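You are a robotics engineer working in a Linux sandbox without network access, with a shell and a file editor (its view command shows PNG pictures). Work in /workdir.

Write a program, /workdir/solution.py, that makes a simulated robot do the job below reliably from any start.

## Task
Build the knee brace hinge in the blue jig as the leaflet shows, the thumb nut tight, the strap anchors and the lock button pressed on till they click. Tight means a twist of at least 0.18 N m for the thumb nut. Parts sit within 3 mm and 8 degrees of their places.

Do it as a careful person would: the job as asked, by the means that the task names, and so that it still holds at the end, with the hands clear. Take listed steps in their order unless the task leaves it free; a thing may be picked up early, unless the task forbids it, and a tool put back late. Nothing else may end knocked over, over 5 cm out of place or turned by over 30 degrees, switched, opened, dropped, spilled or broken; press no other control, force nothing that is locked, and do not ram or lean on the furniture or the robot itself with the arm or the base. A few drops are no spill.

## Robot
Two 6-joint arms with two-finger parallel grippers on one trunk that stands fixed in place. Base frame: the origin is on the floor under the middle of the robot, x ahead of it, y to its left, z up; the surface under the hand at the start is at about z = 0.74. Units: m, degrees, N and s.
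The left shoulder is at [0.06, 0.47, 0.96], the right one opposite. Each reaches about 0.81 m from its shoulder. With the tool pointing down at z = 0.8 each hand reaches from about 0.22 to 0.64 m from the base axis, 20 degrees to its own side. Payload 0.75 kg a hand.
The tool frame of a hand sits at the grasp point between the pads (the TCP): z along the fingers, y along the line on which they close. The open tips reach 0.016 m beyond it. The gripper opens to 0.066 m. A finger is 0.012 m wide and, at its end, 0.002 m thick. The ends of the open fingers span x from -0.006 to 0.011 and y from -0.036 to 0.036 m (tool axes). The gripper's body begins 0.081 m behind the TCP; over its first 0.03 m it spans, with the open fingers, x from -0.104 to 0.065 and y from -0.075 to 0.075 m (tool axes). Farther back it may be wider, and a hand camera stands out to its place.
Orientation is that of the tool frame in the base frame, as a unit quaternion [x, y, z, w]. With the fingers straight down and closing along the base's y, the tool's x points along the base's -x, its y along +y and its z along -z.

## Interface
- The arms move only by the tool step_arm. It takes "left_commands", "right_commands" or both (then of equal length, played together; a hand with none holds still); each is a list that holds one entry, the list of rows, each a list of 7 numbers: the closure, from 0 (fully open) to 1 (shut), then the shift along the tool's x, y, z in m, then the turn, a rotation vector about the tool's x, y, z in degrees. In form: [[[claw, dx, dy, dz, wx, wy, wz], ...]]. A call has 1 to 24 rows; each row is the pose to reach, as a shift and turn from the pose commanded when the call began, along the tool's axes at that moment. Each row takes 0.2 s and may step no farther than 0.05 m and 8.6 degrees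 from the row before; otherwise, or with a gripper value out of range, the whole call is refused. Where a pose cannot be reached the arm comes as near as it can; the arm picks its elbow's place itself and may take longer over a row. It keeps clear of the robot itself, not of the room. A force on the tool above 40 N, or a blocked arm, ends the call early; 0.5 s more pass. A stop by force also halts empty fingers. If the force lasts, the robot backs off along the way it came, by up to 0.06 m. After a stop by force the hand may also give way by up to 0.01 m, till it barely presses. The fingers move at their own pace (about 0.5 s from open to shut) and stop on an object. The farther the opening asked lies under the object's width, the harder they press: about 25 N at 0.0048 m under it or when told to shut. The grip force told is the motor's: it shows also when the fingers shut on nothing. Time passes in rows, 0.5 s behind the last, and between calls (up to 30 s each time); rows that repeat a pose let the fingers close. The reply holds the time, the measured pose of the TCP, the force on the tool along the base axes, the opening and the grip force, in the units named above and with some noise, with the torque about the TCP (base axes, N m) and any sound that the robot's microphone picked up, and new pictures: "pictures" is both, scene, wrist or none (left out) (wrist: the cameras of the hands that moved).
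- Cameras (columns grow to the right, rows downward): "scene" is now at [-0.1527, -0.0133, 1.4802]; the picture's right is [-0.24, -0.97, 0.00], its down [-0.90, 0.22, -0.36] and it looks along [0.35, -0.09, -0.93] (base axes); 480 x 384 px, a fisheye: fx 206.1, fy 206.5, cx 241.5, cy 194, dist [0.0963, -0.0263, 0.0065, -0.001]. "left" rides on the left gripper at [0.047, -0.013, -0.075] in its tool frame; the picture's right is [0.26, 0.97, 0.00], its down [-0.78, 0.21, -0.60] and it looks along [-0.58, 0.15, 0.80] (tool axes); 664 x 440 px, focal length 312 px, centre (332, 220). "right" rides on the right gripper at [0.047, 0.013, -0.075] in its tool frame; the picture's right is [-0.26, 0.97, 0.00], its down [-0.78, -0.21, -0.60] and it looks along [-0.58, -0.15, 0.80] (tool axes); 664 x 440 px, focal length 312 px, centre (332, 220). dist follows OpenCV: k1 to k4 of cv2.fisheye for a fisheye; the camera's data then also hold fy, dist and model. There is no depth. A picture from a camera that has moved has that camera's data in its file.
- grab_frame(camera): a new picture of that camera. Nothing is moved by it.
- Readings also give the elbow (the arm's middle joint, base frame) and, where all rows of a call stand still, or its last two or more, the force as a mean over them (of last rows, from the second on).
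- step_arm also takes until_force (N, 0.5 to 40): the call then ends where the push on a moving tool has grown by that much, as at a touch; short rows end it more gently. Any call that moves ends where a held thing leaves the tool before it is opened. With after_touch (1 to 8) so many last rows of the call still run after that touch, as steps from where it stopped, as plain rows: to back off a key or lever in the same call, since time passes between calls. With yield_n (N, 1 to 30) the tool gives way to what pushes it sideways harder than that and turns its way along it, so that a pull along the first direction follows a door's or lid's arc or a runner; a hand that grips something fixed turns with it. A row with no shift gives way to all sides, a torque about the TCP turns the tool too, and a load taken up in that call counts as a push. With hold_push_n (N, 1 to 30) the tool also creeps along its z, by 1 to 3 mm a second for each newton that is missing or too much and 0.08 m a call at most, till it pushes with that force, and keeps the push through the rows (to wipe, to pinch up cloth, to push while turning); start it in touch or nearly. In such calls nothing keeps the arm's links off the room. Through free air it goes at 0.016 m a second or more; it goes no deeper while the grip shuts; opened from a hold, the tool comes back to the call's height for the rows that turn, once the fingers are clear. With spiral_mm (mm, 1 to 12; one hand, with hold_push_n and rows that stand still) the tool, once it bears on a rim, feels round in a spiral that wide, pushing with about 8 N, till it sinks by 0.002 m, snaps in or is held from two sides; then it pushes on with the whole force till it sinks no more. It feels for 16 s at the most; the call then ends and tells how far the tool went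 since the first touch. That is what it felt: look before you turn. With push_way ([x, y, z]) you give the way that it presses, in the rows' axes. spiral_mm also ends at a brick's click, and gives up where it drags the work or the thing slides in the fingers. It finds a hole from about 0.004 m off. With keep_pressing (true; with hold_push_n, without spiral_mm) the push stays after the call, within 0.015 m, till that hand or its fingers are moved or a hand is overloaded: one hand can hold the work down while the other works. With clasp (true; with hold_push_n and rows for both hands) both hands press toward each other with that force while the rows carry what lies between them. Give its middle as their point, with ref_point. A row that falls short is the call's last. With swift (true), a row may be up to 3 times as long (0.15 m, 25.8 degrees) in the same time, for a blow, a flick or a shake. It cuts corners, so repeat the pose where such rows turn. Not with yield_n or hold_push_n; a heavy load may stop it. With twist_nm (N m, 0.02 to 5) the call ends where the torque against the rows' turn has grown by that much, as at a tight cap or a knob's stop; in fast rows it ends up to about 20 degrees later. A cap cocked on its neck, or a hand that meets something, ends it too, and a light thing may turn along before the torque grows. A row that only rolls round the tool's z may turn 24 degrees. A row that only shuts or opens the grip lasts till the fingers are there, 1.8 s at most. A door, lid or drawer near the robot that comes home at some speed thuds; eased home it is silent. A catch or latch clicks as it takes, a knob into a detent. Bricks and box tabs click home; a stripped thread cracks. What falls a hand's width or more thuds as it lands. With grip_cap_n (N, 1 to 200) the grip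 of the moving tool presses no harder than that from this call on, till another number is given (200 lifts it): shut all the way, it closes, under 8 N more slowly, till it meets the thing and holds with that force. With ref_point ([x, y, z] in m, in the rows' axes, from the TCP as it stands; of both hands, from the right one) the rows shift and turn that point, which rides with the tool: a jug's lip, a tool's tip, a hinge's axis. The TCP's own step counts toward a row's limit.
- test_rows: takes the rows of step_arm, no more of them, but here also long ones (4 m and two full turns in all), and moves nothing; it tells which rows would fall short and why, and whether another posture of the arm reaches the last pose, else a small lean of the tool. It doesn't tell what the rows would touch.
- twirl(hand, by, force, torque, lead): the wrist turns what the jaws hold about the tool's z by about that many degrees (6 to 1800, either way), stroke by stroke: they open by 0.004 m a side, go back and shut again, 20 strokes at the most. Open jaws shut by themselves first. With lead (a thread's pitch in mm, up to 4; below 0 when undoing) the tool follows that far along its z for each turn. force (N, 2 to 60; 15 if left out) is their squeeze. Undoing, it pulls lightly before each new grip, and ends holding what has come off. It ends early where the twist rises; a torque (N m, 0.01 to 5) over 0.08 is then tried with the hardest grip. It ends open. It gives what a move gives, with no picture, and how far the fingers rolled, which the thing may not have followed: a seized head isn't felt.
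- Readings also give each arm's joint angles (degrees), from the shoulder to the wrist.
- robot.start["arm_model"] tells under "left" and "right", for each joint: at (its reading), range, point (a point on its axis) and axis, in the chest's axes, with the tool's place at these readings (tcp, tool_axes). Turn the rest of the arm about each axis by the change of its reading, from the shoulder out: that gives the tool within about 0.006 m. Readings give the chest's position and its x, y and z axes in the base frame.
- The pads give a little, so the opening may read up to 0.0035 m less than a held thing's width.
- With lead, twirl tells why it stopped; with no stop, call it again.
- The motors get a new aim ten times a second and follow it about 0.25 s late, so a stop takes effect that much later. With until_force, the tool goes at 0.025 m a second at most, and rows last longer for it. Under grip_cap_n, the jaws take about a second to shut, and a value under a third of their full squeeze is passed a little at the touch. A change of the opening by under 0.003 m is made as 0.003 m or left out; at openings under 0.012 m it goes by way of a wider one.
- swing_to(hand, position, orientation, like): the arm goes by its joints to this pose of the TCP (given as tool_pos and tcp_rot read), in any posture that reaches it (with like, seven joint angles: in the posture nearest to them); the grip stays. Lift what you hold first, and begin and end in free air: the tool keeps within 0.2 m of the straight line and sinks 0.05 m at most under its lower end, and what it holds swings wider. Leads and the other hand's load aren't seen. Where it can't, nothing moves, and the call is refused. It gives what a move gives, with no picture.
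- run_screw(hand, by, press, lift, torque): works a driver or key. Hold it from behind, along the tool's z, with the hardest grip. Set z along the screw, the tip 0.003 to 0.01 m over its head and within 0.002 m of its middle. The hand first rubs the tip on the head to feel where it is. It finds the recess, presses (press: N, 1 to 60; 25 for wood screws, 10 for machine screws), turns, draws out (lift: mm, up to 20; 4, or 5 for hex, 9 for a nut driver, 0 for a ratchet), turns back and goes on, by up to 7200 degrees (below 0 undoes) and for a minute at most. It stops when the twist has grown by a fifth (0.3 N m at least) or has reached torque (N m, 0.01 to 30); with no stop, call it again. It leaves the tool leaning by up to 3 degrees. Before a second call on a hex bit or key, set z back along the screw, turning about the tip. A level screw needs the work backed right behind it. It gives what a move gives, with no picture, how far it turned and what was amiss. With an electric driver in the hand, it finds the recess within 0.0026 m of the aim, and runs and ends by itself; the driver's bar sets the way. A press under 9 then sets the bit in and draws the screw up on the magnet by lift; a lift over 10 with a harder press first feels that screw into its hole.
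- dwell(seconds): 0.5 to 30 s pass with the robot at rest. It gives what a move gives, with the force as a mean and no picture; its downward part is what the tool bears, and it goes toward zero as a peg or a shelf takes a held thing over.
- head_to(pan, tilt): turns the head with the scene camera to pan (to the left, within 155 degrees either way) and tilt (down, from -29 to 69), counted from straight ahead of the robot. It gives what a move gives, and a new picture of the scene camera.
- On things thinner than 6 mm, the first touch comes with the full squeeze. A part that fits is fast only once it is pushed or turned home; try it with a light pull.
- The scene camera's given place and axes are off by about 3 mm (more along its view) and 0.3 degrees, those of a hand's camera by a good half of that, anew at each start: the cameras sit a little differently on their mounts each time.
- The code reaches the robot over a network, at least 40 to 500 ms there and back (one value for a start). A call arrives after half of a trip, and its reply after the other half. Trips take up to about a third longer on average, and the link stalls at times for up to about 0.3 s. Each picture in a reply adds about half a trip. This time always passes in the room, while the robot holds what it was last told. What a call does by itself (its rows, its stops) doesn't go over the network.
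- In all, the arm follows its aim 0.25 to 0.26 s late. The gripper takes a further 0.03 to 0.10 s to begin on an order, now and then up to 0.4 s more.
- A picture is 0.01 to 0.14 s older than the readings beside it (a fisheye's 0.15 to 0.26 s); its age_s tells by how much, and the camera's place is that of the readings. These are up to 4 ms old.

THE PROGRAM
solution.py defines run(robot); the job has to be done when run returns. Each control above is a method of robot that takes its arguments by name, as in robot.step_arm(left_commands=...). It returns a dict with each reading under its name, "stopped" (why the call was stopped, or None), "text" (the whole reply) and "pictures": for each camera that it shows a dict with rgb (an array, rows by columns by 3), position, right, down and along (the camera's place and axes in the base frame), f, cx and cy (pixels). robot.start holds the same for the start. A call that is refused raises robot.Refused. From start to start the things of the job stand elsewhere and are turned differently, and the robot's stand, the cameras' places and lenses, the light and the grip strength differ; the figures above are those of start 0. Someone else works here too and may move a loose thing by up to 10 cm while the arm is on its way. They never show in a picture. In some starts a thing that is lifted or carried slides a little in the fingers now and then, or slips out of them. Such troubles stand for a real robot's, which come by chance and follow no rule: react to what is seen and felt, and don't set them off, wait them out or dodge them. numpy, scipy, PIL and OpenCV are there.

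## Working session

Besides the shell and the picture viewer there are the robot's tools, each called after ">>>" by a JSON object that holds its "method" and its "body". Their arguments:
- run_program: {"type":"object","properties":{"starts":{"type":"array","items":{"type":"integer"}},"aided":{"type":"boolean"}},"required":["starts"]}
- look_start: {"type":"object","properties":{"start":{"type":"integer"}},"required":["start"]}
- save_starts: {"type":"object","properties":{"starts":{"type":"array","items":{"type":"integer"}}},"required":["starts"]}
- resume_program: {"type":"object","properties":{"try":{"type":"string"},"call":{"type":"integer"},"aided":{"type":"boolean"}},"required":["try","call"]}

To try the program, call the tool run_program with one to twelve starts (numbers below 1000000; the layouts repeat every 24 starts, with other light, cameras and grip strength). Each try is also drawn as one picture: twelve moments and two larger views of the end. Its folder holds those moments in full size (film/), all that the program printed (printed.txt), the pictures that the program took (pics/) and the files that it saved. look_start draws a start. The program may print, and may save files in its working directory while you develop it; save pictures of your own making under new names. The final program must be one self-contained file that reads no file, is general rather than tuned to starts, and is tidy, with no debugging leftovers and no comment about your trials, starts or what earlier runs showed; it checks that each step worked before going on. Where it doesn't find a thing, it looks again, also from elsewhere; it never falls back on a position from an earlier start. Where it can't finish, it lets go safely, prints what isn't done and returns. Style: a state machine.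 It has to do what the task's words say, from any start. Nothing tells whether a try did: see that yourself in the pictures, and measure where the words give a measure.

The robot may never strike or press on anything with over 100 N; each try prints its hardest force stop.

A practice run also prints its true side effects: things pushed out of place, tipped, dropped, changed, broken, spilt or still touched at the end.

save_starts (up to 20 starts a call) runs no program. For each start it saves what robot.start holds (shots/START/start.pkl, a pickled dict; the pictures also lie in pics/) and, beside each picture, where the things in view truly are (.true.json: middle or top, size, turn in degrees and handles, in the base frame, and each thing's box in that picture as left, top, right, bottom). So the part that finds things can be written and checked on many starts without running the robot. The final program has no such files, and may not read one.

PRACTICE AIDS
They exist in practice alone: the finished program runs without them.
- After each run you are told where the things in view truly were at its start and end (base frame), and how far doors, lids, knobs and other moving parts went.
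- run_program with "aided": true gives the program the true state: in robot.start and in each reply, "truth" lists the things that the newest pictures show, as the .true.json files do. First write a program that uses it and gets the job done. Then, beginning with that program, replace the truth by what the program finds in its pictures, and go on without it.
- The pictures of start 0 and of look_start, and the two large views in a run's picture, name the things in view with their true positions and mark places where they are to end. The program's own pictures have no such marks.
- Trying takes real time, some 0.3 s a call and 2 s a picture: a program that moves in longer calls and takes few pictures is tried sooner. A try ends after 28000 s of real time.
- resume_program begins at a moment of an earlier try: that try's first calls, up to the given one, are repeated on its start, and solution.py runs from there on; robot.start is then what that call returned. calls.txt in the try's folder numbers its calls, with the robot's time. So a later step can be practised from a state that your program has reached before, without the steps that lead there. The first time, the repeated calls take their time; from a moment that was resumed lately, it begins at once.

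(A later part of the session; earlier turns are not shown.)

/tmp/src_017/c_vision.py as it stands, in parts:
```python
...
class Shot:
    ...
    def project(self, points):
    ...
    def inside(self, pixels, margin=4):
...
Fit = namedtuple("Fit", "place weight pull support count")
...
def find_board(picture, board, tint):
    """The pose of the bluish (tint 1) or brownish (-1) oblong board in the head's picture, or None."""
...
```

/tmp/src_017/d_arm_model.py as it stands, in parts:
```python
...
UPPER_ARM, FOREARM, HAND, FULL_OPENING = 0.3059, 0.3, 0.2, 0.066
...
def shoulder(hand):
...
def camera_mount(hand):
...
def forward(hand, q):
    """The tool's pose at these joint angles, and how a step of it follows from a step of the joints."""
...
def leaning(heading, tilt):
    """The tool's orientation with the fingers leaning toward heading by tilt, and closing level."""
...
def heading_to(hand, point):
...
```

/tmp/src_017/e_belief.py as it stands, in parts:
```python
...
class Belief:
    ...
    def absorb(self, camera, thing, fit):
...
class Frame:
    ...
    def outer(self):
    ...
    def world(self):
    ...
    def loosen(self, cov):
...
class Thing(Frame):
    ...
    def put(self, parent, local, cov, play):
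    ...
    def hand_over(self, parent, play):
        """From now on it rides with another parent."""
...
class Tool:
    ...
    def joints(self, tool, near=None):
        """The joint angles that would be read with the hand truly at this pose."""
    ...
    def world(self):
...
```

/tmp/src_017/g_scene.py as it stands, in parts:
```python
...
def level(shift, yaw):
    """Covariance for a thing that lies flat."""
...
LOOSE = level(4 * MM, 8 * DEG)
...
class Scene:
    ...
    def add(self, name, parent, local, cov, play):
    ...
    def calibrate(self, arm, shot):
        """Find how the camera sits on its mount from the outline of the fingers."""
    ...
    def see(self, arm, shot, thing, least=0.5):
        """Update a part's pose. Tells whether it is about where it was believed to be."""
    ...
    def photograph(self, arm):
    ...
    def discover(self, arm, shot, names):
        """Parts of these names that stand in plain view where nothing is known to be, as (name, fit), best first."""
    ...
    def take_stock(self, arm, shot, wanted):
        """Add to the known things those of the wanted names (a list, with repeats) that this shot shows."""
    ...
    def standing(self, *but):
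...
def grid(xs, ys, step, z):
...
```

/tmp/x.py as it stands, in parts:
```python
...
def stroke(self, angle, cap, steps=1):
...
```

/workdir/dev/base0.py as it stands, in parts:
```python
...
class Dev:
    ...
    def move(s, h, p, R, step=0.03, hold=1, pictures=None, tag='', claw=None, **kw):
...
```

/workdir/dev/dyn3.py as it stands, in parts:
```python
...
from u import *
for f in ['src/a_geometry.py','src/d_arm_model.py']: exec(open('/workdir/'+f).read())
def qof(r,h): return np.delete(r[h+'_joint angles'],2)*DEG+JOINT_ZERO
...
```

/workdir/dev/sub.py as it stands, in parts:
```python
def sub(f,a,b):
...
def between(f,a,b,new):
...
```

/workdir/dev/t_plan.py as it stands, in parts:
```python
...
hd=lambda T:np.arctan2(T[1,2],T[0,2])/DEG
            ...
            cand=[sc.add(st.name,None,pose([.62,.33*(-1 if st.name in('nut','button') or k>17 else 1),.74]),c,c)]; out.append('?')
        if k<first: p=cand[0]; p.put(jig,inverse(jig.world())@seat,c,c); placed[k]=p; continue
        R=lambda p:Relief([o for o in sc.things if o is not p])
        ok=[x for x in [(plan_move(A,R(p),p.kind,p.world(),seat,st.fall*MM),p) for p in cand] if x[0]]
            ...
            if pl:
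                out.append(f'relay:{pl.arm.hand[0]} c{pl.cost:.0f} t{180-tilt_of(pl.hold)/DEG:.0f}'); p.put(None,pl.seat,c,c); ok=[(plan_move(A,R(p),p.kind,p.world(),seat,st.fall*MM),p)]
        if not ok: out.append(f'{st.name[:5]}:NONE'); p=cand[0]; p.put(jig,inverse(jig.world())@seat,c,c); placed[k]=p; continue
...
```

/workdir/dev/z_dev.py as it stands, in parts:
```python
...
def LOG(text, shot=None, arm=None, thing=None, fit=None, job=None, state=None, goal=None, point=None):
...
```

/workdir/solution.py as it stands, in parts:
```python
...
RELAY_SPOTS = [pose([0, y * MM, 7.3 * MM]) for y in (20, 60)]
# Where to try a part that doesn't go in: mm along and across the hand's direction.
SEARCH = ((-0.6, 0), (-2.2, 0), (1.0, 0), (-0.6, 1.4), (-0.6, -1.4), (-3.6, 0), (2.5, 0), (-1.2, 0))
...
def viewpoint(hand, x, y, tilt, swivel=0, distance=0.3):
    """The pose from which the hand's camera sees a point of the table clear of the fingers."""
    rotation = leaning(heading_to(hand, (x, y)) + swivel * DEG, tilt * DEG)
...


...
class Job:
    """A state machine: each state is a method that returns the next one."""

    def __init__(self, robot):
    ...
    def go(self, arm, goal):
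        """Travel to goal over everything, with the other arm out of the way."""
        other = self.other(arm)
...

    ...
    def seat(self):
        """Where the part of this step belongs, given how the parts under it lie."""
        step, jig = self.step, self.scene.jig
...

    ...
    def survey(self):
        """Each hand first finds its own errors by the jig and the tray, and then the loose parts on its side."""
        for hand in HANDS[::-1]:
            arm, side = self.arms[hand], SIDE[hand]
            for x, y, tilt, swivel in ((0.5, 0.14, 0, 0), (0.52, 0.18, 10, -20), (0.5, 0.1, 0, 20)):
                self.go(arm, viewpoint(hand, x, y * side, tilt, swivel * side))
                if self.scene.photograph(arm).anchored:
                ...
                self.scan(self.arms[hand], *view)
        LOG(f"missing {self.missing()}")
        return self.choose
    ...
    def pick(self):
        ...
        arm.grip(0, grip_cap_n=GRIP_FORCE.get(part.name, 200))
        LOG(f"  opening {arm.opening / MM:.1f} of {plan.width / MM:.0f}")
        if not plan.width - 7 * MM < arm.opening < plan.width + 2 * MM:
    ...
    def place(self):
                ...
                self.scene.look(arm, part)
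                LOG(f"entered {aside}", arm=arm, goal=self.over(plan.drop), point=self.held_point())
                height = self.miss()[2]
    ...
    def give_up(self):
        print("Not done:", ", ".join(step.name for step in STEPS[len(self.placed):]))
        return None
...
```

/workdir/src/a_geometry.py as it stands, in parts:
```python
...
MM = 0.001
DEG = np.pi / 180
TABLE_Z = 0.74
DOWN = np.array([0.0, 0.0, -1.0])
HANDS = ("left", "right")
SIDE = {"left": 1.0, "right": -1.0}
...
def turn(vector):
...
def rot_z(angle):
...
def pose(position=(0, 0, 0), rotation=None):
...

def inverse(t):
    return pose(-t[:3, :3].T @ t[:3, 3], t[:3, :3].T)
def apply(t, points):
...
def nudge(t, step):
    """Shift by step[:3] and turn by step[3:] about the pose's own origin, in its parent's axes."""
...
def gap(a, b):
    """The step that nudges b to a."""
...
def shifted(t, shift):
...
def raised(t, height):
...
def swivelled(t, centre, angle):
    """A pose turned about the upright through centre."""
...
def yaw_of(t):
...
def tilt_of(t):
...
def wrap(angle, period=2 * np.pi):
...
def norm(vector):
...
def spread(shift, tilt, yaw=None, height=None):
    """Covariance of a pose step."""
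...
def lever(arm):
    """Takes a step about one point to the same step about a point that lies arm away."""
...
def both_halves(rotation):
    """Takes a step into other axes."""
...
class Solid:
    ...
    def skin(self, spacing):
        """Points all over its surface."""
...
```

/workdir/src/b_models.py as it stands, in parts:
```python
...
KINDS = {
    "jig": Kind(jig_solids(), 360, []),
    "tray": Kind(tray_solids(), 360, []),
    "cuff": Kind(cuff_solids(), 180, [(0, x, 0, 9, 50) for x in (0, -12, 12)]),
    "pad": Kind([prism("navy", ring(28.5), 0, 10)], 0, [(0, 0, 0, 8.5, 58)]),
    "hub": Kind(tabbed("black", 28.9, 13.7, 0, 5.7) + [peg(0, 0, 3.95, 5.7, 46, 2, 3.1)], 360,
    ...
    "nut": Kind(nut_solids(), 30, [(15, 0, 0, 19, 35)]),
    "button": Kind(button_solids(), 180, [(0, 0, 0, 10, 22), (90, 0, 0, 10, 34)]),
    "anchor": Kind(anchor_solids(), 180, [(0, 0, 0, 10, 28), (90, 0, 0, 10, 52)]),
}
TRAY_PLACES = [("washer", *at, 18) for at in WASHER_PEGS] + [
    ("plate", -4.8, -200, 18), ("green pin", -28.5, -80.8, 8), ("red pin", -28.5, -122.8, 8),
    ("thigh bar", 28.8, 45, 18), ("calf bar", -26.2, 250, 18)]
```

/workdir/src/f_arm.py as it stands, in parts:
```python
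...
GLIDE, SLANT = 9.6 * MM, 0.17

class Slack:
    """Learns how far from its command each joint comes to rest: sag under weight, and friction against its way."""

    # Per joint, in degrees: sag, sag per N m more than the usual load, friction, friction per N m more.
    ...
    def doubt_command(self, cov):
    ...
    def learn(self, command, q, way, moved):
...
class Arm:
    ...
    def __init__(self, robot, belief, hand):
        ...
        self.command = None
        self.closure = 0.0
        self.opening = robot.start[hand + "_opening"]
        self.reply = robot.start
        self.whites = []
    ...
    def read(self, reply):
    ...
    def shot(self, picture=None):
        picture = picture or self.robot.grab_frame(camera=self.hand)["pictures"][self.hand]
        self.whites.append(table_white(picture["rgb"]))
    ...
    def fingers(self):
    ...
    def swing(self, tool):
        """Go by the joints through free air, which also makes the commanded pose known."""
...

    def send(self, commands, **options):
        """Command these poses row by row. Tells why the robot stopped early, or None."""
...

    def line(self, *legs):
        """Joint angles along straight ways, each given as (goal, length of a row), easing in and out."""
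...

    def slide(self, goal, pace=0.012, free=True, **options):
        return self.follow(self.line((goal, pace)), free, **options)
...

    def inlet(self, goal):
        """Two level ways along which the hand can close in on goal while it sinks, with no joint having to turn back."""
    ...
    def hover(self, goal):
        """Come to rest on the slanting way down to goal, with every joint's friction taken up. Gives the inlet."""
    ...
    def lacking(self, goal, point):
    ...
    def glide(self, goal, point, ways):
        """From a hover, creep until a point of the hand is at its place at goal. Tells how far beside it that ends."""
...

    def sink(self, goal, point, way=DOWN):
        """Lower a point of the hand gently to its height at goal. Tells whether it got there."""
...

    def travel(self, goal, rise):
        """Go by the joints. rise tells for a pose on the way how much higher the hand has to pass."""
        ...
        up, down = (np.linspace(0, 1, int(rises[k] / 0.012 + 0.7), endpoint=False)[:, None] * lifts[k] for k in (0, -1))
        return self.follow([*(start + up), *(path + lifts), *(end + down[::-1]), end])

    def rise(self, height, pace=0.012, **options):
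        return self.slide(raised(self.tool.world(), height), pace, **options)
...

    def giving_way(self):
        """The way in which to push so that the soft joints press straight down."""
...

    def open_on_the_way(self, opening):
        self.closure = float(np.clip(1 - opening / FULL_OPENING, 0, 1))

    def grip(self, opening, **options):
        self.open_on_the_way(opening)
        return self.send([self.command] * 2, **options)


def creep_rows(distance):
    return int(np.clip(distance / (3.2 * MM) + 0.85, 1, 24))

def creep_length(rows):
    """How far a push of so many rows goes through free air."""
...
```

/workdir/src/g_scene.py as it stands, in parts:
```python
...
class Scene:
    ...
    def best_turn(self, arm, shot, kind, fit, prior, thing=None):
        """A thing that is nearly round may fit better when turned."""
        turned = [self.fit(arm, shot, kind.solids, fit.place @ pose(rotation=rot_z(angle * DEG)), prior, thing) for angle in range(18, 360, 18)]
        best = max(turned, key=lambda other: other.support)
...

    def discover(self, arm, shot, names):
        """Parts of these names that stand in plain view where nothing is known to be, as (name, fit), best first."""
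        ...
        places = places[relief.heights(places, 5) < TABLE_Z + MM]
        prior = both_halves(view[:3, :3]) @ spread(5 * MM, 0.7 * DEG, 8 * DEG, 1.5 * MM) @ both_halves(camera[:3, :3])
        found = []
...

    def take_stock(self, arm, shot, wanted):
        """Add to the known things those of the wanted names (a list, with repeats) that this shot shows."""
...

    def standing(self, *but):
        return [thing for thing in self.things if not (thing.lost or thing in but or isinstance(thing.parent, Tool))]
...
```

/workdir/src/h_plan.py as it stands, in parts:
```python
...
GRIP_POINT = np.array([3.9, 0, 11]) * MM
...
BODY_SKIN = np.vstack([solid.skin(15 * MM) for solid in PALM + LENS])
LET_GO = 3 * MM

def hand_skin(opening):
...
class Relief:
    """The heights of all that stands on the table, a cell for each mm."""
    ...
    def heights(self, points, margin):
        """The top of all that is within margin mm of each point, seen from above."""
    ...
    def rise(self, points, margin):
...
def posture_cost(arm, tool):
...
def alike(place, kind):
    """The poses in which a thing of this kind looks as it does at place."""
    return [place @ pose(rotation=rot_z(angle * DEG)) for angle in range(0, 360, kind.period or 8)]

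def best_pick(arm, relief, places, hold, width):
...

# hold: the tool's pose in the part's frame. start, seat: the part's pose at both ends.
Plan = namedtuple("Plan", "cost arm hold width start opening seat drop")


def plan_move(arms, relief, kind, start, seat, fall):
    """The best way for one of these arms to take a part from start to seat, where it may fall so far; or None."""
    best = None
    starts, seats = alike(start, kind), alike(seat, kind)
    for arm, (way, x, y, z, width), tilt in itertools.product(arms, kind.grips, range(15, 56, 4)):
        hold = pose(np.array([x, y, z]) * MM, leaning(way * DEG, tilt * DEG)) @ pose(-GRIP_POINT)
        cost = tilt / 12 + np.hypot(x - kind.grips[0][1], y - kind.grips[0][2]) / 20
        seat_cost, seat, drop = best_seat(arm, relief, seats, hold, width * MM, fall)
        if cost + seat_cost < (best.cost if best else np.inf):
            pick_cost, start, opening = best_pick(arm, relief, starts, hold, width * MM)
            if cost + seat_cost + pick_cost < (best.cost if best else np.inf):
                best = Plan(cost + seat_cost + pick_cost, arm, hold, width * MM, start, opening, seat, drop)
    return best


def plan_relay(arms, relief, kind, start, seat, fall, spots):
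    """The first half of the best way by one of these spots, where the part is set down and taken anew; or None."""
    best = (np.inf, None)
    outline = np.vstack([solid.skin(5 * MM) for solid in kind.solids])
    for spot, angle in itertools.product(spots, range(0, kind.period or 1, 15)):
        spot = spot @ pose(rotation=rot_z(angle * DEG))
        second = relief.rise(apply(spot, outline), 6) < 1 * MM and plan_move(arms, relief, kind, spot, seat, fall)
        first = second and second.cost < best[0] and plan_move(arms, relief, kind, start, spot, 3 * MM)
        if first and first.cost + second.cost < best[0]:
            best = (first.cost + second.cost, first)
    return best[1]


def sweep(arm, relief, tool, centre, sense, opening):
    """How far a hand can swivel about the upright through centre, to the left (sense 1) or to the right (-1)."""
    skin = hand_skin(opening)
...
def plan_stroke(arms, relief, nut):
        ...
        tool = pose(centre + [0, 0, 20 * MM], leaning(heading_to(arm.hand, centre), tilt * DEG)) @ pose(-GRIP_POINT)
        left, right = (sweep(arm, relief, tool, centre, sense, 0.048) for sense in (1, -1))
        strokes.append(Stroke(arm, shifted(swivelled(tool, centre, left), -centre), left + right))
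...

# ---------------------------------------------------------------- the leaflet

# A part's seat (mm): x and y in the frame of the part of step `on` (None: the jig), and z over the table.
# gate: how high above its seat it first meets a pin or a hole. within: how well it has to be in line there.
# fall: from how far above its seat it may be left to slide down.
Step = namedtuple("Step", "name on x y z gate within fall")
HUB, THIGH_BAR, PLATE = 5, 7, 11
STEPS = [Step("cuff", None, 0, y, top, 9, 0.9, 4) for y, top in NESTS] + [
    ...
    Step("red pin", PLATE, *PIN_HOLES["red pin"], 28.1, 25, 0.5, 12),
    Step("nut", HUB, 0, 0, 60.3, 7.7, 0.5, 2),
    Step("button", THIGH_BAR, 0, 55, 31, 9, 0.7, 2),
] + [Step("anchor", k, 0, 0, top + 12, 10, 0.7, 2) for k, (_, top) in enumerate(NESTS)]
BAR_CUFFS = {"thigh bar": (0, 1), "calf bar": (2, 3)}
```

```bash
cd /workdir; cp -r src /tmp/src_021; cat > /tmp/e1.py <<'E'
import sys; sys.path.insert(0,'dev')
from sub import *
# ---- models
sub('b_models.py','[(0, 0, 0, 10, 22), (90, 0, 0, 10, 34)]','[(0, 0, 0, 11.5, 22), (90, 0, 0, 11.5, 34)]')
sub('b_models.py','[(0, 0, 0, 10, 28), (90, 0, 0, 10, 52)]','[(0, 0, 0, 11.5, 28), (90, 0, 0, 11.5, 52)]')
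# ---- arm
sub('f_arm.py','''

class Slack:''','''

class Interrupted(Exception):
    """A move was stopped, or what the hand held has left the fingers."""


class Slack:''')
sub('f_arm.py','''        self.closure = 0.0
        self.opening''','''        self.closure = 0.0
        self.held_width = 0.0
        self.opening''')
between('f_arm.py','    def send(self','    def line(self','''    def holds(self):
        return self.opening > self.held_width - 5.5 * MM

    def heard(self, sound):
        return sound in self.reply["text"].lower()

    def send(self, commands, **options):
        """Command these poses row by row. Tells whether a stop on twist, if asked for, ended that early."""
        rows, before = [], self.command
        for command in commands:
            step = gap(command, before)
            count = int(max(norm(step[:3]) / 0.045, norm(step[3:]) / (8.4 * DEG))) + 1
            rows += [nudge(before, step * (k + 1) / count) for k in range(count)]
            before = command
        for first in range(0, len(rows), 24):
            steps = [both_halves(self.command[:3, :3].T) @ gap(command, self.command) for command in rows[first:first + 24]]
            table = [[self.closure, *step[:3].round(4).tolist(), *(step[3:] / DEG).round(2).tolist()] for step in steps]
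            reply = self.robot.step_arm(**{self.hand + "_commands": [table]}, **options)
            self.command = self.command @ pose(table[-1][1:4], turn(np.multiply(table[-1][4:], DEG)))
            self.read(reply)
            if reply["stopped"]:
                self.command = forward(self.hand, self.tool.q)[0]
                self.slack.doubt_command(spread(3 * MM, 0.5 * DEG))
                if "twist_nm" in options:
                    return True
            if reply["stopped"] or not self.holds():
                raise Interrupted(self)
        return False

    def follow(self, path, free=True, fingers_first=False, **options):
        """Pass through these joint angles, a row each, taking up each joint's friction before it is to move."""
        start = self.tool.q
        way, turned, commands = np.zeros(6), start.copy(), [self.command] * fingers_first
        path = [start, *path, path[-1]]
        for k, q in enumerate(path):
            ahead = path[min(k + 2, len(path) - 1)] - turned
            way = np.where(np.abs(ahead) > self.WORTH_MOVING, np.sign(ahead), way)
            turned = np.where(way * (q - turned) > 0, q, turned)
            commands.append(self.slack.command(turned, way))
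        stopped = self.send(commands, **options)
        if free and not stopped:
            moved = (way != 0) & (np.abs(path[-1] - path[max(0, len(path) - 6)]) > 2 * self.WORTH_MOVING)
            self.slack.learn(self.command, self.tool.q, way, moved)
        return stopped

''')
between('f_arm.py','    def slide(self','    def inlet(self','''    def slide(self, goal, pace=0.012, free=True):
        self.follow(self.line((goal, pace)), free)

    def swivel(self, goal, centre, angle, pace, **options):
        """Let the fingers move, then swivel the hand by angle about the upright through centre so as to end at goal."""
        start, q, path = gap(self.tool.world(), swivelled(goal, centre, -angle)), self.tool.q, []
        for share in np.linspace(0, 1, int(abs(angle) / pace) + 2)[1:]:
            q = self.tool.joints(nudge(swivelled(goal, centre, (share - 1) * angle), start * (1 - share)), q)
            path.append(q)
        return self.follow(path, fingers_first=True, **options)

    def twist(self, centre):
        """The torque on the hand about the upright through centre."""
        arm = self.tool.world()[:3, 3] - centre
        return self.reply[self.hand + "_ft_torque"][2] + np.cross(arm, self.reply[self.hand + "_force"])[2]

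''')
between('f_arm.py','    def sink(self','    def travel(self','''    def sink(self, goal, point):
        """Lower a point of the hand gently to its height at goal, or until it is held up."""
        stalls = 0
        while -self.lacking(goal, point)[2] > 1 * MM and stalls < 2:
            before = -self.lacking(goal, point)[2]
            self.creep(before)
            LOG(f"sink {before / MM:.1f}", arm=self, goal=goal, point=point)
            stalls += -self.lacking(goal, point)[2] > 0.7 * before

''')
sub('f_arm.py','        return self.follow([*(start + up)','        self.follow([*(start + up)')
between('f_arm.py','    def rise(self, height','    def giving_way','''    def rise(self, height, pace=0.012):
        self.slide(raised(self.tool.world(), height), pace, free=False)

    def creep(self, distance, force=3, way=DOWN):
        """Push along a way for about that far. Unlike a move to a pose, this adds no scatter."""
        rows = creep_rows(distance)
        before, way = forward(self.hand, self.tool.q)[0], np.divide(way, norm(way))
        self.send([self.command] * rows, hold_push_n=force, push_way=(way @ self.command[:3, :3]).round(3).tolist())
        gone, free = gap(forward(self.hand, self.tool.q)[0], before)[:3] @ way, creep_length(rows)
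        self.command = shifted(self.command, way * min(free, gone + (1.6 + force / 2.2) * MM))
        doubt = np.r_[way, 0, 0, 0] * (0.3 * MM + 0.6 * np.clip(free - gone, 0, force * MM))
        self.slack.doubt_command(np.outer(doubt, doubt))

''')
between('f_arm.py','    def open_on_the_way','def creep_rows','''    def open_on_the_way(self, opening):
        self.closure = float(np.clip(1 - opening / FULL_OPENING, 0, 1))
        self.held_width = 0.0

    def grip(self, opening, **options):
        self.open_on_the_way(opening)
        self.send([self.command] * 2, **options)


''')
# ---- plan
between('h_plan.py','# hold: the tool\'s pose in the part','def sweep(','''# hold: the tool's pose in the part's frame. start, seat: the part's pose at both ends.
# skew: by how much the closing fingers turn the part.
Plan = namedtuple("Plan", "cost arm hold width start skew opening seat drop")


def plan_move(arms, relief, kind, start, seat, fall, skews=(0,)):
    """The best way for one of these arms to take a part from start to seat, where it may fall so far; or None."""
    best = None
    starts, seats = alike(start, kind), alike(seat, kind)
    for arm, (way, x, y, z, width), tilt, skew in itertools.product(arms, kind.grips, range(15, 56, 4), skews):
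        hold = pose(np.array([x, y, z]) * MM, leaning(way * DEG, tilt * DEG)) @ pose(-GRIP_POINT)
        cost = tilt / 12 + np.hypot(x - kind.grips[0][1], y - kind.grips[0][2]) / 20 + abs(skew) / 3
        seat_cost, seat, drop = best_seat(arm, relief, seats, hold, width * MM, fall)
        if cost + seat_cost < (best.cost if best else np.inf):
            pick_cost, start, opening = best_pick(arm, relief, starts, yawed(skew * DEG) @ hold, (width + abs(skew) / 2) * MM)
            if cost + seat_cost + pick_cost < (best.cost if best else np.inf):
                best = Plan(cost + seat_cost + pick_cost, arm, hold, width * MM, start, skew * DEG, opening, seat, drop)
    return best


def plan_relay(arms, relief, kind, start, seat, fall, spots):
    """The first half of the best way by one of these spots, where the part is set down and taken anew; or None."""
    best = (np.inf, None)
    outline = np.vstack([solid.skin(5 * MM) for solid in kind.solids])
    for spot, angle in itertools.product(spots, range(0, kind.period or 1, 15)):
        spot = spot @ yawed(angle * DEG)
        second = relief.rise(apply(spot, outline), 6) < 1 * MM and plan_move(arms, relief, kind, spot, seat, fall)
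        first = second and second.cost < best[0] and plan_move(arms, relief, kind, start, spot, 3 * MM, (0, -10, 10, -20, 20))
        if first and first.cost + second.cost < best[0]:
            best = (first.cost + second.cost, first)
    return best[1]


''')
sub('h_plan.py','place @ pose(rotation=rot_z(angle * DEG))','place @ yawed(angle * DEG)')
sub('a_geometry.py','def inverse(t):','def yawed(angle):\n    return pose(rotation=rot_z(angle))\n\n\ndef inverse(t):')
sub('g_scene.py','fit.place @ pose(rotation=rot_z(angle * DEG))','fit.place @ yawed(angle * DEG)')
sub('h_plan.py','LET_GO = 3 * MM','LET_GO, NUT_OPENING, PRESS_OPENING = 3 * MM, 48 * MM, 13 * MM')
sub('h_plan.py','sense, 0.048)','sense, NUT_OPENING)')
sub('h_plan.py','''

# ---------------------------------------------------------------- the leaflet''','''

# The lowest corners of the fingertips when the hand leans.
TIP_CORNER = np.array([8.8, 0, 16]) * MM
Press = namedtuple("Press", "cost arm hold")


def plan_press(arms, relief, place):
    """How to set the fingertips on a part at this pose, on both sides of its hole; or None."""
    presses = []
    for arm, way, tilt in itertools.product(arms, range(0, 360, 15), range(15, 56, 4)):
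        hold = pose([0, 0, 15 * MM], leaning(way * DEG, tilt * DEG)) @ pose(-TIP_CORNER)
        cost = posture_cost(arm, place @ hold) + tilt / 12
        if cost < np.inf and relief.rise(apply(raised(place, -6 * MM) @ hold, hand_skin(PRESS_OPENING)), 4) < 0:
            presses.append(Press(cost, arm, hold))
    return min(presses, key=lambda press: press.cost, default=None)


# ---------------------------------------------------------------- the leaflet''')
between('h_plan.py','# fall: from how far','HUB, THIGH_BAR','''# fall: from how far above its seat it may be left to slide down. home: how much lower it is then screwed or pressed.
Step = namedtuple("Step", "name on x y z gate within fall home", defaults=[0])
''')
sub('h_plan.py','60.3, 7.7, 0.5, 2)','60.3, 7.7, 0.5, 2, 7.3)')
sub('h_plan.py','0, 55, 31, 9, 0.7, 2)','0, 55, 33, 7, 0.7, 2, 2)')
sub('h_plan.py','top + 12, 10, 0.7, 2)','top + 14, 8, 0.7, 2, 2)')
# ---- scene
between('g_scene.py','    def discover(self','        prior = both_halves(view','''    def discover(self, arm, shot, names, floor):
        """Parts of these names that stand in plain view on free ground up to floor high, as (name, fit), best first."""
        camera, hidden = arm.camera.world(), self.hidden(arm, shot)
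        view = inverse(camera)
        places, relief = grid((0.3, 0.9), (-0.64, 0.64), 0.004, TABLE_Z), Relief(self.standing())
        places[:, 2] = relief.heights(places, 0)
        seen = apply(view, places)
        places = places[shot.inside(shot.project(seen)) & (seen[:, 2] > 0.03) & (np.linalg.norm(seen, axis=1) < 0.5)]
        places = places[relief.heights(places, 5) < np.minimum(places[:, 2], TABLE_Z + floor) + MM]
''')
between('g_scene.py','    def take_stock','    def standing','''    def take_stock(self, arm, shot, wanted, floor=0.0):
        """Add to the known things those of the wanted names (a list, with repeats) that this shot shows."""
        wanted = list(wanted)
        for thing in self.things:
            if thing.lost and thing.name in wanted and self.see(arm, shot, thing, 0.65):
                thing.lost = False
                wanted.remove(thing.name)
        for name, fit in self.discover(arm, shot, set(wanted), floor):
            place = arm.camera.world() @ fit.place
            ground = Relief(self.standing()).heights(place[None, :3, 3], 4)[0]
            if name in wanted and ground < TABLE_Z + floor + MM:
                wanted.remove(name)
                thing = self.add(name, None, pose([*place[:2, 3], ground], rot_z(yaw_of(place))), level(0.02, 10 * DEG), LOOSE)
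                self.belief.absorb(arm.camera, thing, fit)
                LOG(f"  + {name} {thing.world()[:3, 3].round(3)} {yaw_of(thing.world()) / DEG:.0f}", shot, arm, thing, fit)

''')
E
python3 /tmp/e1.py
cat > src/i_job.py <<'E'


# ---------------------------------------------------------------- the job

HELD = spread(2.5 * MM, 6 * DEG)
SEATED = spread(0.8 * MM, 2 * DEG, 2 * DEG, 3 * MM)
ON_TRAY = level(1.5 * MM, 2 * DEG)
GRIP_FORCE = {"pad": 7}
PRESS_FORCE, TIGHT_TWIST = 30, 0.25
RELAY_SPOTS = [pose([0, y * MM, 7.3 * MM]) for y in (20, 60)]
# Where to try a part that doesn't go in: mm along and across the hand's direction.
SEARCH = ((-0.6, 0), (-2.2, 0), (1.0, 0), (-0.6, 1.4), (-0.6, -1.4), (-3.6, 0), (2.5, 0), (-1.2, 0))
# Where the left hand looks for things (x, y, tilt of the hand, turn of the hand); the right one mirrors it.
VIEWS = ((0.47, 0.39, 0, 0), (0.58, 0.40, 5, 25), (0.69, 0.36, 15, 0), (0.77, 0.34, 22, -15), (0.58, 0.29, 5, -20),
         (0.45, 0.50, 0, 0), (0.72, 0.48, 18, 10), (0.68, 0.22, 20, 15), (0.42, 0.28, 0, 20))


def viewpoint(hand, x, y, tilt, swivel=0, distance=0.3):
    """The pose from which the hand's camera sees a point of the table clear of the fingers."""
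    rotation = leaning(heading_to(hand, (x, y)) + swivel * DEG, tilt * DEG)
    seen = camera_mount(hand)[:3, 3] + distance * np.array([-0.38, 0.08 * SIDE[hand], 0.92])
    return pose([x, y, TABLE_Z] - rotation @ seen, rotation)


def views_of(point, distance):
    """Ways to look at a point from above, the nearer hand's first, as (hand, pose)."""
    reach = {hand: norm(point[:2] - shoulder(hand)[:2]) for hand in HANDS}
    return [(hand, viewpoint(hand, *point[:2], np.clip((reach[hand] + 0.3 - distance - 0.46) * 90, 0, 32), swivel, distance))
            for swivel in (0, 25 * SIDE[min(HANDS, key=reach.get)]) for hand in sorted(HANDS, key=reach.get) if reach[hand] < 0.82]


def resting_pose(hand):
    return pose([0.34, 0.43 * SIDE[hand], 0.94], leaning(-0.15 * SIDE[hand], 0))


def heading_of(tool):
    return np.arctan2(-tool[1, 0], -tool[0, 0])


def backed(tool, up, back=0.0):
    return shifted(tool, rot_z(heading_of(tool)) @ [-back, 0, up])


class Job:
    """A state machine: each state is a method that returns the next one."""

    def __init__(self, robot):
        self.robot = robot
        self.scene = Scene(robot)
        self.arms = self.scene.arms
        self.placed = []
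        self.part = self.plan = self.stroke = None
        self.origin = self.stopover = self.last_seen = None
        self.aside = np.zeros(3)
        self.tries = self.strokes = self.stops = self.upsets = 0
        self.struck = None

    @property
    def step(self):
        return STEPS[len(self.placed)]

    def run(self, state):
        while state:
            LOG("state", job=self, state=state)
            try:
                state = state()
            except Interrupted as interruption:
                self.struck, self.upsets = interruption.args[0], self.upsets + 1
                state = self.recover if self.upsets < 20 else self.report
            except self.robot.Refused:
                state = self.report if state == self.give_up else self.give_up

    # ------------------------------------------------------------ moving about

    def go(self, arm, goal):
        """Travel to goal over everything, with the other arm out of the way."""
        other = self.arms[HANDS[1 - HANDS.index(arm.hand)]]
        way = np.linspace(arm.tool.world()[:2, 3], goal[:2, 3], 10)
        if np.linalg.norm(way - other.tool.world()[:2, 3], axis=1).min() < 0.38:
            self.rest(other)
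        self.cross(arm, goal)

    def rest(self, arm):
        if norm(gap(arm.tool.world(), resting_pose(arm.hand))[:3]) > 0.05:
            self.cross(arm, resting_pose(arm.hand))

    def load(self, arm):
        """Points on the hand and on what it holds, in the tool's frame."""
        held = [thing for thing in self.scene.things if thing.parent is arm.tool]
        return np.vstack([hand_skin(arm.opening)[::3]] + [apply(thing.local, solid.corners) for thing in held for solid in thing.kind.solids])

    def cross(self, arm, goal):
        relief, load = Relief(self.scene.standing()), self.load(arm)
        arm.travel(goal, lambda tool: relief.rise(apply(tool, load), 15) + 0.014)

    def lift(self, arm, least):
        """Go straight up until the hand and its load are clear of all that stands near."""
        arm.rise(max(least, Relief(self.scene.standing()).rise(apply(arm.tool.world(), self.load(arm)), 8) + 0.008))

    def come_down(self, arm, goal, point, tolerance, look=lambda: True):
        """Bring a point of the hand down to its place at the pose goal(), unless a last look on the way fails."""
        for attempt in range(5):
            ways = arm.hover(goal())
            LOG("hover", arm=arm, goal=goal(), point=point())
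            if attempt in (0, 2) and not look():
                return False
            lack, within = ways @ arm.lacking(goal(), point()), tolerance * (1 + 0.2 * attempt)
            near = -within < lack.min() and lack.max() < 2.3 * SLANT * GLIDE + within
            if (near or attempt == 4) and arm.glide(goal(), point(), ways) < within:
                break
        return True

    def scan(self, hand, view, floor=0.0):
        arm = self.arms[hand]
        arm.open_on_the_way(FULL_OPENING)
        self.go(arm, view)
        self.scene.take_stock(arm, self.scene.photograph(arm), self.missing(), floor)

    # ------------------------------------------------------------ parts and their seats

    def loose(self, name):
        return [thing for thing in self.scene.things if thing.name == name and not thing.lost and thing not in self.placed]

    def missing(self):
        names = [step.name for step in STEPS[len(self.placed):]]
        return [name for name in sorted(set(names)) for _ in range(names.count(name) - len(self.loose(name)))]

    def base(self):
        return self.scene.jig if self.step.on is None else self.placed[self.step.on]

    def guides(self):
        """The placed parts whose pins or holes the part of this step has to meet, and the top one on the post."""
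        steps = [] if self.step.on is None else [self.step.on, *BAR_CUFFS.get(self.step.name, ())]
        on_post = [part for part, step in zip(self.placed, STEPS) if step.on == HUB == self.step.on]
        return [self.placed[k] for k in steps] + on_post[-1:]

    def stir(self):
        """Whatever is touched may shift within its play."""
        for part in self.placed[HUB:HUB + 1] + self.guides():
            part.loosen(level(0.4 * MM, 0.15 * DEG) * (1 if part.parent is self.scene.jig else 0.25))

    def seat(self):
        """Where the part of this step belongs, given how the parts under it lie."""
        step, jig = self.step, self.scene.jig.world()
        base = inverse(jig) @ self.base().world()
        x, y, _ = apply(base, [step.x * MM, step.y * MM, (step.z + step.gate) * MM - base[2, 3]])
        studs = np.array([apply(inverse(jig), self.placed[k].world()[:3, 3])[:2] - [x, y] for k in BAR_CUFFS.get(step.name, ())])
        if len(studs):
            yaw = -np.mean(studs[:, 0] / studs[:, 1])
        elif step.name in ("button", "anchor"):
            yaw = yaw_of(inverse(jig) @ self.placed[THIGH_BAR if y > 0 else CALF_BAR].world())
        else:
            yaw = -y / 0.038 if step.name == "plate" else 0.0
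        return jig @ pose([x, y, step.z * MM], rot_z(yaw))

    def target(self):
        """Where the part is going, turned the way in which it is to go in."""
        if self.stopover is not None:
            return self.stopover
        seat, period = self.seat(), self.part.kind.period * DEG
        turned = yaw_of(self.plan.seat) - yaw_of(seat)
        return seat @ yawed(round(turned / period) * period if period > 90 * DEG else turned)

    def over(self, height, back=0.0):
        """The hand's pose that holds the part so high over where it is going."""
        return backed(shifted(self.target(), self.aside) @ inverse(self.part.local), height, back)

    def held_point(self):
        return self.part.local[:3, 3]

    def height(self):
        """How far the part is above its seat."""
        return (self.part.world() - self.seat())[2, 3]

    def sits(self):
        off, period = gap(self.part.world(), self.seat()), self.part.kind.period * DEG
        turned = abs(wrap(yaw_of(self.part.world()) - yaw_of(self.seat()), period)) if period > 90 * DEG else 0.0
        LOG(f"sits {self.part.name} {(off[:3] / MM).round(1)} tilt {tilt_of(self.part.world()) / DEG:.1f} turned {turned / DEG:.1f}")
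        return norm(off[:2]) < 3 * MM and off[2] < 1.8 * MM and tilt_of(self.part.world()) < 3 * DEG and turned < 8 * DEG

    def lose(self):
        self.part.lost, self.last_seen = True, self.part.world()[:3, 3]

    # ------------------------------------------------------------ states: finding things

    def start(self):
        for hand, arm in self.arms.items():
            self.scene.calibrate(arm, arm.shot(self.robot.start["pictures"][hand]))
            arm.swing(resting_pose(hand))
        for pan, tilt in ((0, 50), (10, 40), (-10, 60)):
            picture = self.robot.head_to(pan=pan, tilt=tilt)["pictures"]["scene"]
            jig, tray = (find_board(picture, KINDS[name].solids[0], tint) for name, tint in (("jig", 1), ("tray", -1)))
            if jig is not None and tray is not None:
                break
        else:
            return self.give_up
        rough = spread(6 * MM, 0.01 * DEG, 1.2 * DEG, 0.05 * MM)
        self.scene.jig, self.scene.tray = self.scene.add("jig", None, jig, rough, None), self.scene.add("tray", None, tray, rough, None)
        for name, *at in TRAY_PLACES:
            self.scene.add(name, self.scene.tray, pose(np.array(at) * MM), level(0.7 * MM, 0.3 * DEG), ON_TRAY)
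        return self.survey

    def survey(self):
        """Each hand first finds its own errors by the jig and the tray, and then the loose parts on its side."""
        for hand in HANDS[::-1]:
            arm, side = self.arms[hand], SIDE[hand]
            for x, y, tilt, swivel in ((0.5, 0.14, 0, 0), (0.52, 0.18, 10, -20), (0.5, 0.1, 0, 20)):
                self.go(arm, viewpoint(hand, x, y * side, tilt, swivel * side))
                if self.scene.photograph(arm).anchored:
                    break
            else:
                return self.give_up
            self.scan(hand, side_view(hand, *VIEWS[0]))
        for view, hand in itertools.product(VIEWS[1:5], HANDS[::-1]):
            if self.missing():
                self.scan(hand, side_view(hand, *view))
        LOG(f"missing {self.missing()}")
        return self.choose

    def search(self):
        """Look for the part of this step: first about where it was last seen, then all over the table."""
        before = len(self.loose(self.step.name))
        near = [] if self.last_seen is None else views_of(self.last_seen, 0.28)
        for k, (hand, view) in enumerate(near + [(hand, side_view(hand, *view)) for view in VIEWS for hand in HANDS]):
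            self.scan(hand, view, 13 * MM if k < len(near) else 0.0)
            if len(self.loose(self.step.name)) > before:
                self.last_seen = None
                return self.choose
        return self.give_up

    def choose(self):
        """Settle which part to take for this step, with which hand and by which grip."""
        if len(self.placed) == len(STEPS):
            return self.withdraw
        self.tries += 1
        if self.tries > 7:
            return self.give_up
        options = []
        for relay, part in itertools.product((False, True), self.loose(self.step.name)):
            if not (relay and options):
                task = (self.arms.values(), Relief(self.scene.standing(part)), part.kind, part.world(), self.seat(), self.step.fall * MM)
                plan = plan_relay(*task, [self.scene.tray.world() @ spot for spot in RELAY_SPOTS]) if relay else plan_move(*task)
                options += [(plan, part, relay)] if plan else []
        if not options:
            return self.search
        self.plan, self.part, relay = min(options, key=lambda option: option[0].cost)
        self.stopover, self.aside = self.plan.seat if relay else None, np.zeros(3)
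        self.part.local = inverse(self.part.outer()) @ self.plan.start
        LOG(f"plan {self.step.name} {self.plan.arm.hand} cost {self.plan.cost:.1f} tilt {180 - tilt_of(self.plan.hold) / DEG:.0f} drop {self.plan.drop / MM:.1f} relay {relay} skew {self.plan.skew / DEG:.0f}")
        return self.pick

    # ------------------------------------------------------------ states: moving a part

    def pick(self):
        part, plan, arm = self.part, self.plan, self.plan.arm

        def grasp(up=0.0, back=0.0):
            return backed(part.world() @ yawed(plan.skew) @ plan.hold, up, back)

        def in_place():
            part.lost = not self.scene.look(arm, part)[0]
            moved = gap(part.world(), plan.start)
            return not part.lost and norm(moved[:3]) < 0.01 and norm(moved[3:]) < 10 * DEG

        arm.open_on_the_way(plan.opening)
        self.go(arm, grasp(0.055, 0.035))
        if not (in_place() and self.come_down(arm, grasp, lambda: GRIP_POINT, 1.2 * MM, in_place)):
            self.last_seen = part.world()[:3, 3]
            return self.search if part.lost else self.choose
        LOG("grasp", arm=arm, goal=grasp())
        arm.grip(0, grip_cap_n=GRIP_FORCE.get(part.name, 200))
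        LOG(f"  opening {arm.opening / MM:.1f} of {plan.width / MM:.0f}")
        arm.held_width = plan.width
        if not arm.holds() or arm.opening > plan.width + 2 * MM + abs(plan.skew) * 0.015:
            arm.grip(plan.opening)
            self.lift(arm, 0.03)
            part.loosen(part.play)
            return self.choose
        self.origin = part.world()
        part.local = part.local @ yawed(plan.skew)
        part.hand_over(arm.tool, HELD)
        part.loosen(np.diag(np.square([0.4 * MM, 1.5 * MM, 0.4 * MM, 0.7 * DEG, 0.7 * DEG, 0.7 * DEG])) + HELD * abs(plan.skew) * 3)
        across = lever(GRIP_POINT - inverse(plan.hold)[:3, 3])[1] / (0.3 * MM)
        self.scene.belief.absorb(arm.tool, part, Fit(inverse(plan.hold), np.outer(across, across), np.zeros(6), 1, 1))
        self.lift(arm, 0.03)
        return self.place if self.stopover is None else self.set_down

    def set_down(self):
        """Leave the part at the stopover, to be taken anew."""
        part, plan, arm = self.part, self.plan, self.plan.arm
        self.aside = np.zeros(3)
        self.go(arm, self.over(0.03))
        self.scene.look(arm, part)
        self.come_down(arm, lambda: self.over(3 * MM), self.held_point, 1.5 * MM)
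        arm.sink(self.over(0), self.held_point())
        arm.grip(plan.width + 2 * LET_GO)
        part.put(None, self.stopover, level(2 * MM, 3 * DEG), LOOSE)
        self.lift(arm, 0.03)
        return self.choose

    def place(self):
        """Bring the part over its seat and lower it in. Where it is held up, try a little to the side."""
        part, plan, arm, step = self.part, self.plan, self.plan.arm, self.step
        gate = step.gate * MM

        def look():
            return self.scene.look(arm, *self.guides(), part)

        self.go(arm, self.over(gate + 0.025, 0.03))
        look()
        for aside in SEARCH:
            self.aside = rot_z(heading_of(arm.tool.world())) @ [*aside, 0] * MM
            self.come_down(arm, lambda: self.over(gate + 1.5 * MM), self.held_point, step.within * MM, look)
            for _ in range(3):
                arm.sink(self.over(plan.drop), self.held_point())
                part.loosen(0.1 * HELD)
                self.stir()
                self.scene.look(arm, part)
                LOG(f"entered {aside}", arm=arm, goal=self.over(plan.drop), point=self.held_point())
                if self.height() < plan.drop + 2.5 * MM:
                    return self.release
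                if self.height() > gate - 5 * MM:
                    break
                self.scene.look(arm, *self.guides())
                arm.slide(self.over(min(self.height() + 6 * MM, gate - 3 * MM)), 0.004, free=False)
            arm.rise(gate + 8 * MM - self.height(), 0.006)
            part.loosen(0.1 * HELD)
        self.stopover = self.origin
        return self.set_down

    def release(self):
        part, plan, arm, base = self.part, self.plan, self.plan.arm, self.base()
        arm.grip(plan.width + 2 * LET_GO)
        play = 0.7 * MM if base is self.scene.jig else 0.35 * MM
        part.put(base, inverse(base.world()) @ self.target(), spread(play, 0.3 * DEG, 1.2 * DEG, 0.3 * MM), SEATED)
        self.stir()
        self.lift(arm, 0.02)
        arm.open_on_the_way(FULL_OPENING)
        return self.check

    def check(self):
        """See that the part sits in its seat; if it doesn't, it is taken anew."""
        part, arm = self.part, self.plan.arm
        views = [(arm.hand, backed(arm.tool.world(), 0.015, 0.04))] + views_of(part.world()[:3, 3], 0.22)
        seen = False
        for hand, view in views:
            self.arms[hand].open_on_the_way(FULL_OPENING)
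            self.go(self.arms[hand], view)
            if self.scene.look(self.arms[hand], part, *self.guides())[0]:
                if self.sits():
                    return self.reach_nut if part.name == "nut" else self.press if self.step.home else self.next_step
                seen = True
        if seen:
            return self.choose
        self.lose()
        return self.search

    def next_step(self):
        self.placed.append(self.part)
        self.tries = 0
        return self.choose

    # ------------------------------------------------------------ states: screwing and pressing home

    def stroke_start(self):
        return shifted(self.stroke.hold, self.part.world()[:3, 3])

    def reach_nut(self):
        nut = self.part
        self.stroke = plan_stroke(self.arms.values(), Relief(self.scene.standing(nut)), raised(self.seat(), -self.step.home * MM))
        arm = self.stroke.arm
        LOG(f"stroke {arm.hand} {self.stroke.angle / DEG:.0f}")
        arm.open_on_the_way(NUT_OPENING)
        self.go(arm, backed(self.stroke_start(), 0.04, 0.02))
        self.scene.look(arm, nut)
        self.come_down(arm, self.stroke_start, lambda: GRIP_POINT, 2 * MM)
        return self.screw

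    def screw(self):
        """One stroke. The nut is tight when it is down and two strokes in a row end on the twist."""
        nut, arm, angle = self.part, self.stroke.arm, self.stroke.angle
        centre, start, heading = nut.world()[:3, 3], self.stroke_start(), heading_of(arm.tool.world())
        down = self.height() < (2.2 - self.step.home) * MM
        arm.open_on_the_way(0)
        end = raised(swivelled(start, centre, -angle), -1.5 * MM)
        stopped = arm.swivel(end, centre, -angle, (4 if down else 7.6) * DEG, free=False, twist_nm=TIGHT_TWIST, grip_cap_n=200)
        turned, gripped = wrap(heading - heading_of(arm.tool.world())), arm.opening > 0.03
        LOG(f"turned {turned / DEG:.0f} stopped {stopped} twist {arm.twist(centre):.2f}", arm=arm, goal=end)
        self.strokes, self.stops = self.strokes + 1, self.stops + 1 if stopped and down and gripped else 0
        arm.open_on_the_way(NUT_OPENING)
        arm.swivel(start, centre, turned, 7.6 * DEG)
        nut.local = nut.local @ yawed(-turned)
        nut.loosen(spread(0.1 * MM, 0.1 * DEG, 8 * DEG, 0.4 * MM))
        self.placed[HUB].loosen(level(0.4 * MM, 0))
        self.scene.look(arm, nut)
        LOG(f"stroke {self.strokes} height {self.height() / MM:.1f}", arm=arm, goal=self.stroke_start())
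        if self.stops < 2 and self.strokes * angle < 24 * np.pi:
            return self.screw
        self.lift(arm, 0.03)
        for part in self.placed:
            part.loosen(level(0.4 * MM, 0.5 * DEG))
        return self.next_step if self.stops >= 2 else self.give_up

    def press(self):
        """Set the fingertips on the part and press until it clicks."""
        part = self.part
        press = plan_press(self.arms.values(), Relief(self.scene.standing(part)), part.world())
        arm, clicked = press.arm, False

        def touch():
            return raised(part.world() @ press.hold, 1 * MM)

        for _ in range(3):
            arm.open_on_the_way(FULL_OPENING)
            self.go(arm, backed(touch(), 0.03, 0.015))
            self.scene.look(arm, part)
            arm.open_on_the_way(PRESS_OPENING)
            self.come_down(arm, touch, lambda: TIP_CORNER, 1.5 * MM)
            arm.sink(raised(touch(), -1.5 * MM), TIP_CORNER)
            arm.creep(28 * MM, PRESS_FORCE, arm.giving_way())
            LOG(f"pressed {arm.hand} {180 - tilt_of(press.hold) / DEG:.0f}", arm=arm, goal=touch(), point=TIP_CORNER)
            clicked = arm.heard("click")
            arm.rise(0.025)
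            part.loosen(spread(0.3 * MM, 0.3 * DEG, 1 * DEG, 1.5 * MM))
            self.scene.look(arm, part)
            LOG(f"clicked {clicked} height {self.height() / MM:.1f}")
            if clicked or self.height() < (0.6 - self.step.home) * MM:
                return self.next_step
        return self.give_up

    # ------------------------------------------------------------ states: trouble, and the end

    def recover(self):
        """After a stop or a slip: get the hand clear, and go on with what it still holds."""
        part, arm = self.part, self.struck
        carried = part is not None and part.parent is arm.tool
        arm.send([arm.command] * 2) if carried and arm.holds() else arm.grip(min(FULL_OPENING, max(arm.opening + 2 * LET_GO, 0.02)))
        if carried and arm.held_width:
            part.loosen(HELD)
            self.lift(arm, 0.02)
            return self.place if self.stopover is None else self.set_down
        if carried:
            self.lose()
            part.put(None, self.origin, level(2 * MM, 3 * DEG), LOOSE)
            part.lost = True
        self.lift(arm, 0.03)
        if part is None:
            return self.survey
        return self.search if carried else self.check if part.parent is self.base() else self.choose

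    def give_up(self):
        """Let go safely: what is held goes back to where it was taken from."""
        if self.part is not None and isinstance(self.part.parent, Tool):
            self.stopover = self.origin
            self.set_down()
        return self.withdraw

    def withdraw(self):
        for arm in self.arms.values():
            self.rest(arm)
        return self.report

    def report(self):
        left = [step.name for step in STEPS[len(self.placed):]]
        print("Not done: " + ", ".join(left) if left else "The hinge is built.")


def run(robot):
    job = Job(robot)
    job.run(job.start)
E
python3 - <<'E'
import sys; sys.path.insert(0,'dev')
from sub import *
sub('i_job.py','def views_of(point','''def side_view(hand, x, y, tilt, swivel):
    return viewpoint(hand, x, y * SIDE[hand], tilt, swivel * SIDE[hand])


def views_of(point''')
sub('i_job.py','''            arm, side = self.arms[hand], SIDE[hand]
            for x, y, tilt, swivel in ((0.5, 0.14, 0, 0), (0.52, 0.18, 10, -20), (0.5, 0.1, 0, 20)):
                self.go(arm, viewpoint(hand, x, y * side, tilt, swivel * side))''','''            arm = self.arms[hand]
            for view in ((0.5, 0.14, 0, 0), (0.52, 0.18, 10, -20), (0.5, 0.1, 0, 20)):
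                self.go(arm, side_view(hand, *view))''')
sub('h_plan.py','HUB, THIGH_BAR, PLATE = 5, 7, 11','HUB, THIGH_BAR, CALF_BAR, PLATE = 5, 7, 9, 11')
s=open('dev/t_plan.py').read()
s=s.replace("        p.put(jig,inverse(jig.world())@seat,c,c); placed[k]=p\n    print","        if st.name in('button','anchor'):\n            t1=time.time(); pr=plan_press(A,R(p),seat); out.append(f'press {pr.arm.hand[0]} t{180-tilt_of(pr.hold)/DEG:.0f} h{hd(seat@pr.hold):.0f} {time.time()-t1:.1f}s' if pr else 'NOPRESS')\n        p.put(jig,inverse(jig.world())@seat,c,c); placed[k]=p\n    print")
s=s.replace("t{180-tilt_of(pl.hold)/DEG:.0f}'); p.put","t{180-tilt_of(pl.hold)/DEG:.0f} sk{pl.skew/DEG:.0f}'); p.put")
open('dev/t_plan.py','w').write(s)
E
time python3 dev/t_plan.py 14 0 2 7 11 15
```

```text
0 4 [0.586 0.016] -1 | nut:r c5 t43 -8>44 d0 | stroke l t50 88 | relay:r c14 t47 sk20 | butto:l c4 t31 -62>-1 d0 | NOPRESS | ancho:l c2 t15 11>-1 d0 | NOPRESS | ? | ancho:l c2 t23 0>-1 d0 | NOPRESS | ? | ancho:r c3 t31 0>-1 d0 | NOPRESS | ? | ancho:r c1 t15 0>-1 d0 | NOPRESS
2 3 [0.595 0.008] 0 | nut:r c4 t43 32>45 d0 | stroke l t45 72 | relay:r c5 t43 sk0 | butto:l c5 t35 -75>0 d0 | NOPRESS | ? | ancho:l c1 t15 0>0 d0 | NOPRESS | ? | ancho:l c3 t27 0>0 d0 | NOPRESS | ? | ancho:r c3 t31 0>0 d0 | NOPRESS | ? | ancho:r c1 t15 0>0 d0 | NOPRESS
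7 4 [0.601 0.01 ] -1 | nut:r c4 t47 13>44 d0 | stroke l t50 72 | relay:r c2 t23 sk0 | butto:l c5 t39 -118>-1 d0 | NOPRESS | ? | ancho:l c1 t15 0>-1 d0 | NOPRESS | ? | ancho:l c3 t27 0>-1 d0 | NOPRESS | ? | ancho:r c4 t31 0>-1 d0 | NOPRESS | ? | ancho:r c2 t15 0>-1 d0 | NOPRESS
11 3 [0.59  0.061] -1 | nut:r c8 t51 39>44 d0 | stroke l t40 96 | ? | relay:r c3 t19 sk0 | butto:l c2 t23 -46>-1 d0 | NOPRESS | ancho:l c1 t15 10>-1 d0 | NOPRESS | ? | ancho:l c1 t15 0>-1 d0 | NOPRESS | ? | ancho:r c6 t55 0>-1 d0 | NOPRESS | ? | ancho:r c2 t23 0>-1 d0 | NOPRESS
15 4 [0.583 0.004] -1 | nut:r c4 t39 15>44 d0 | stroke l t50 80 | relay:r c7 t43 sk0 | butto:l c4 t35 -71>-1 d0 | NOPRESS | ? | ancho:l c1 t15 0>-1 d0 | NOPRESS | ? | ancho:l c2 t23 0>-1 d0 | NOPRESS | ? | ancho:r c3 t27 0>-1 d0 | NOPRESS | ? | ancho:r c1 t15 0>-1 d0 | NOPRESS
real	0m18.241s
user	0m17.978s
sys	0m0.192s
```

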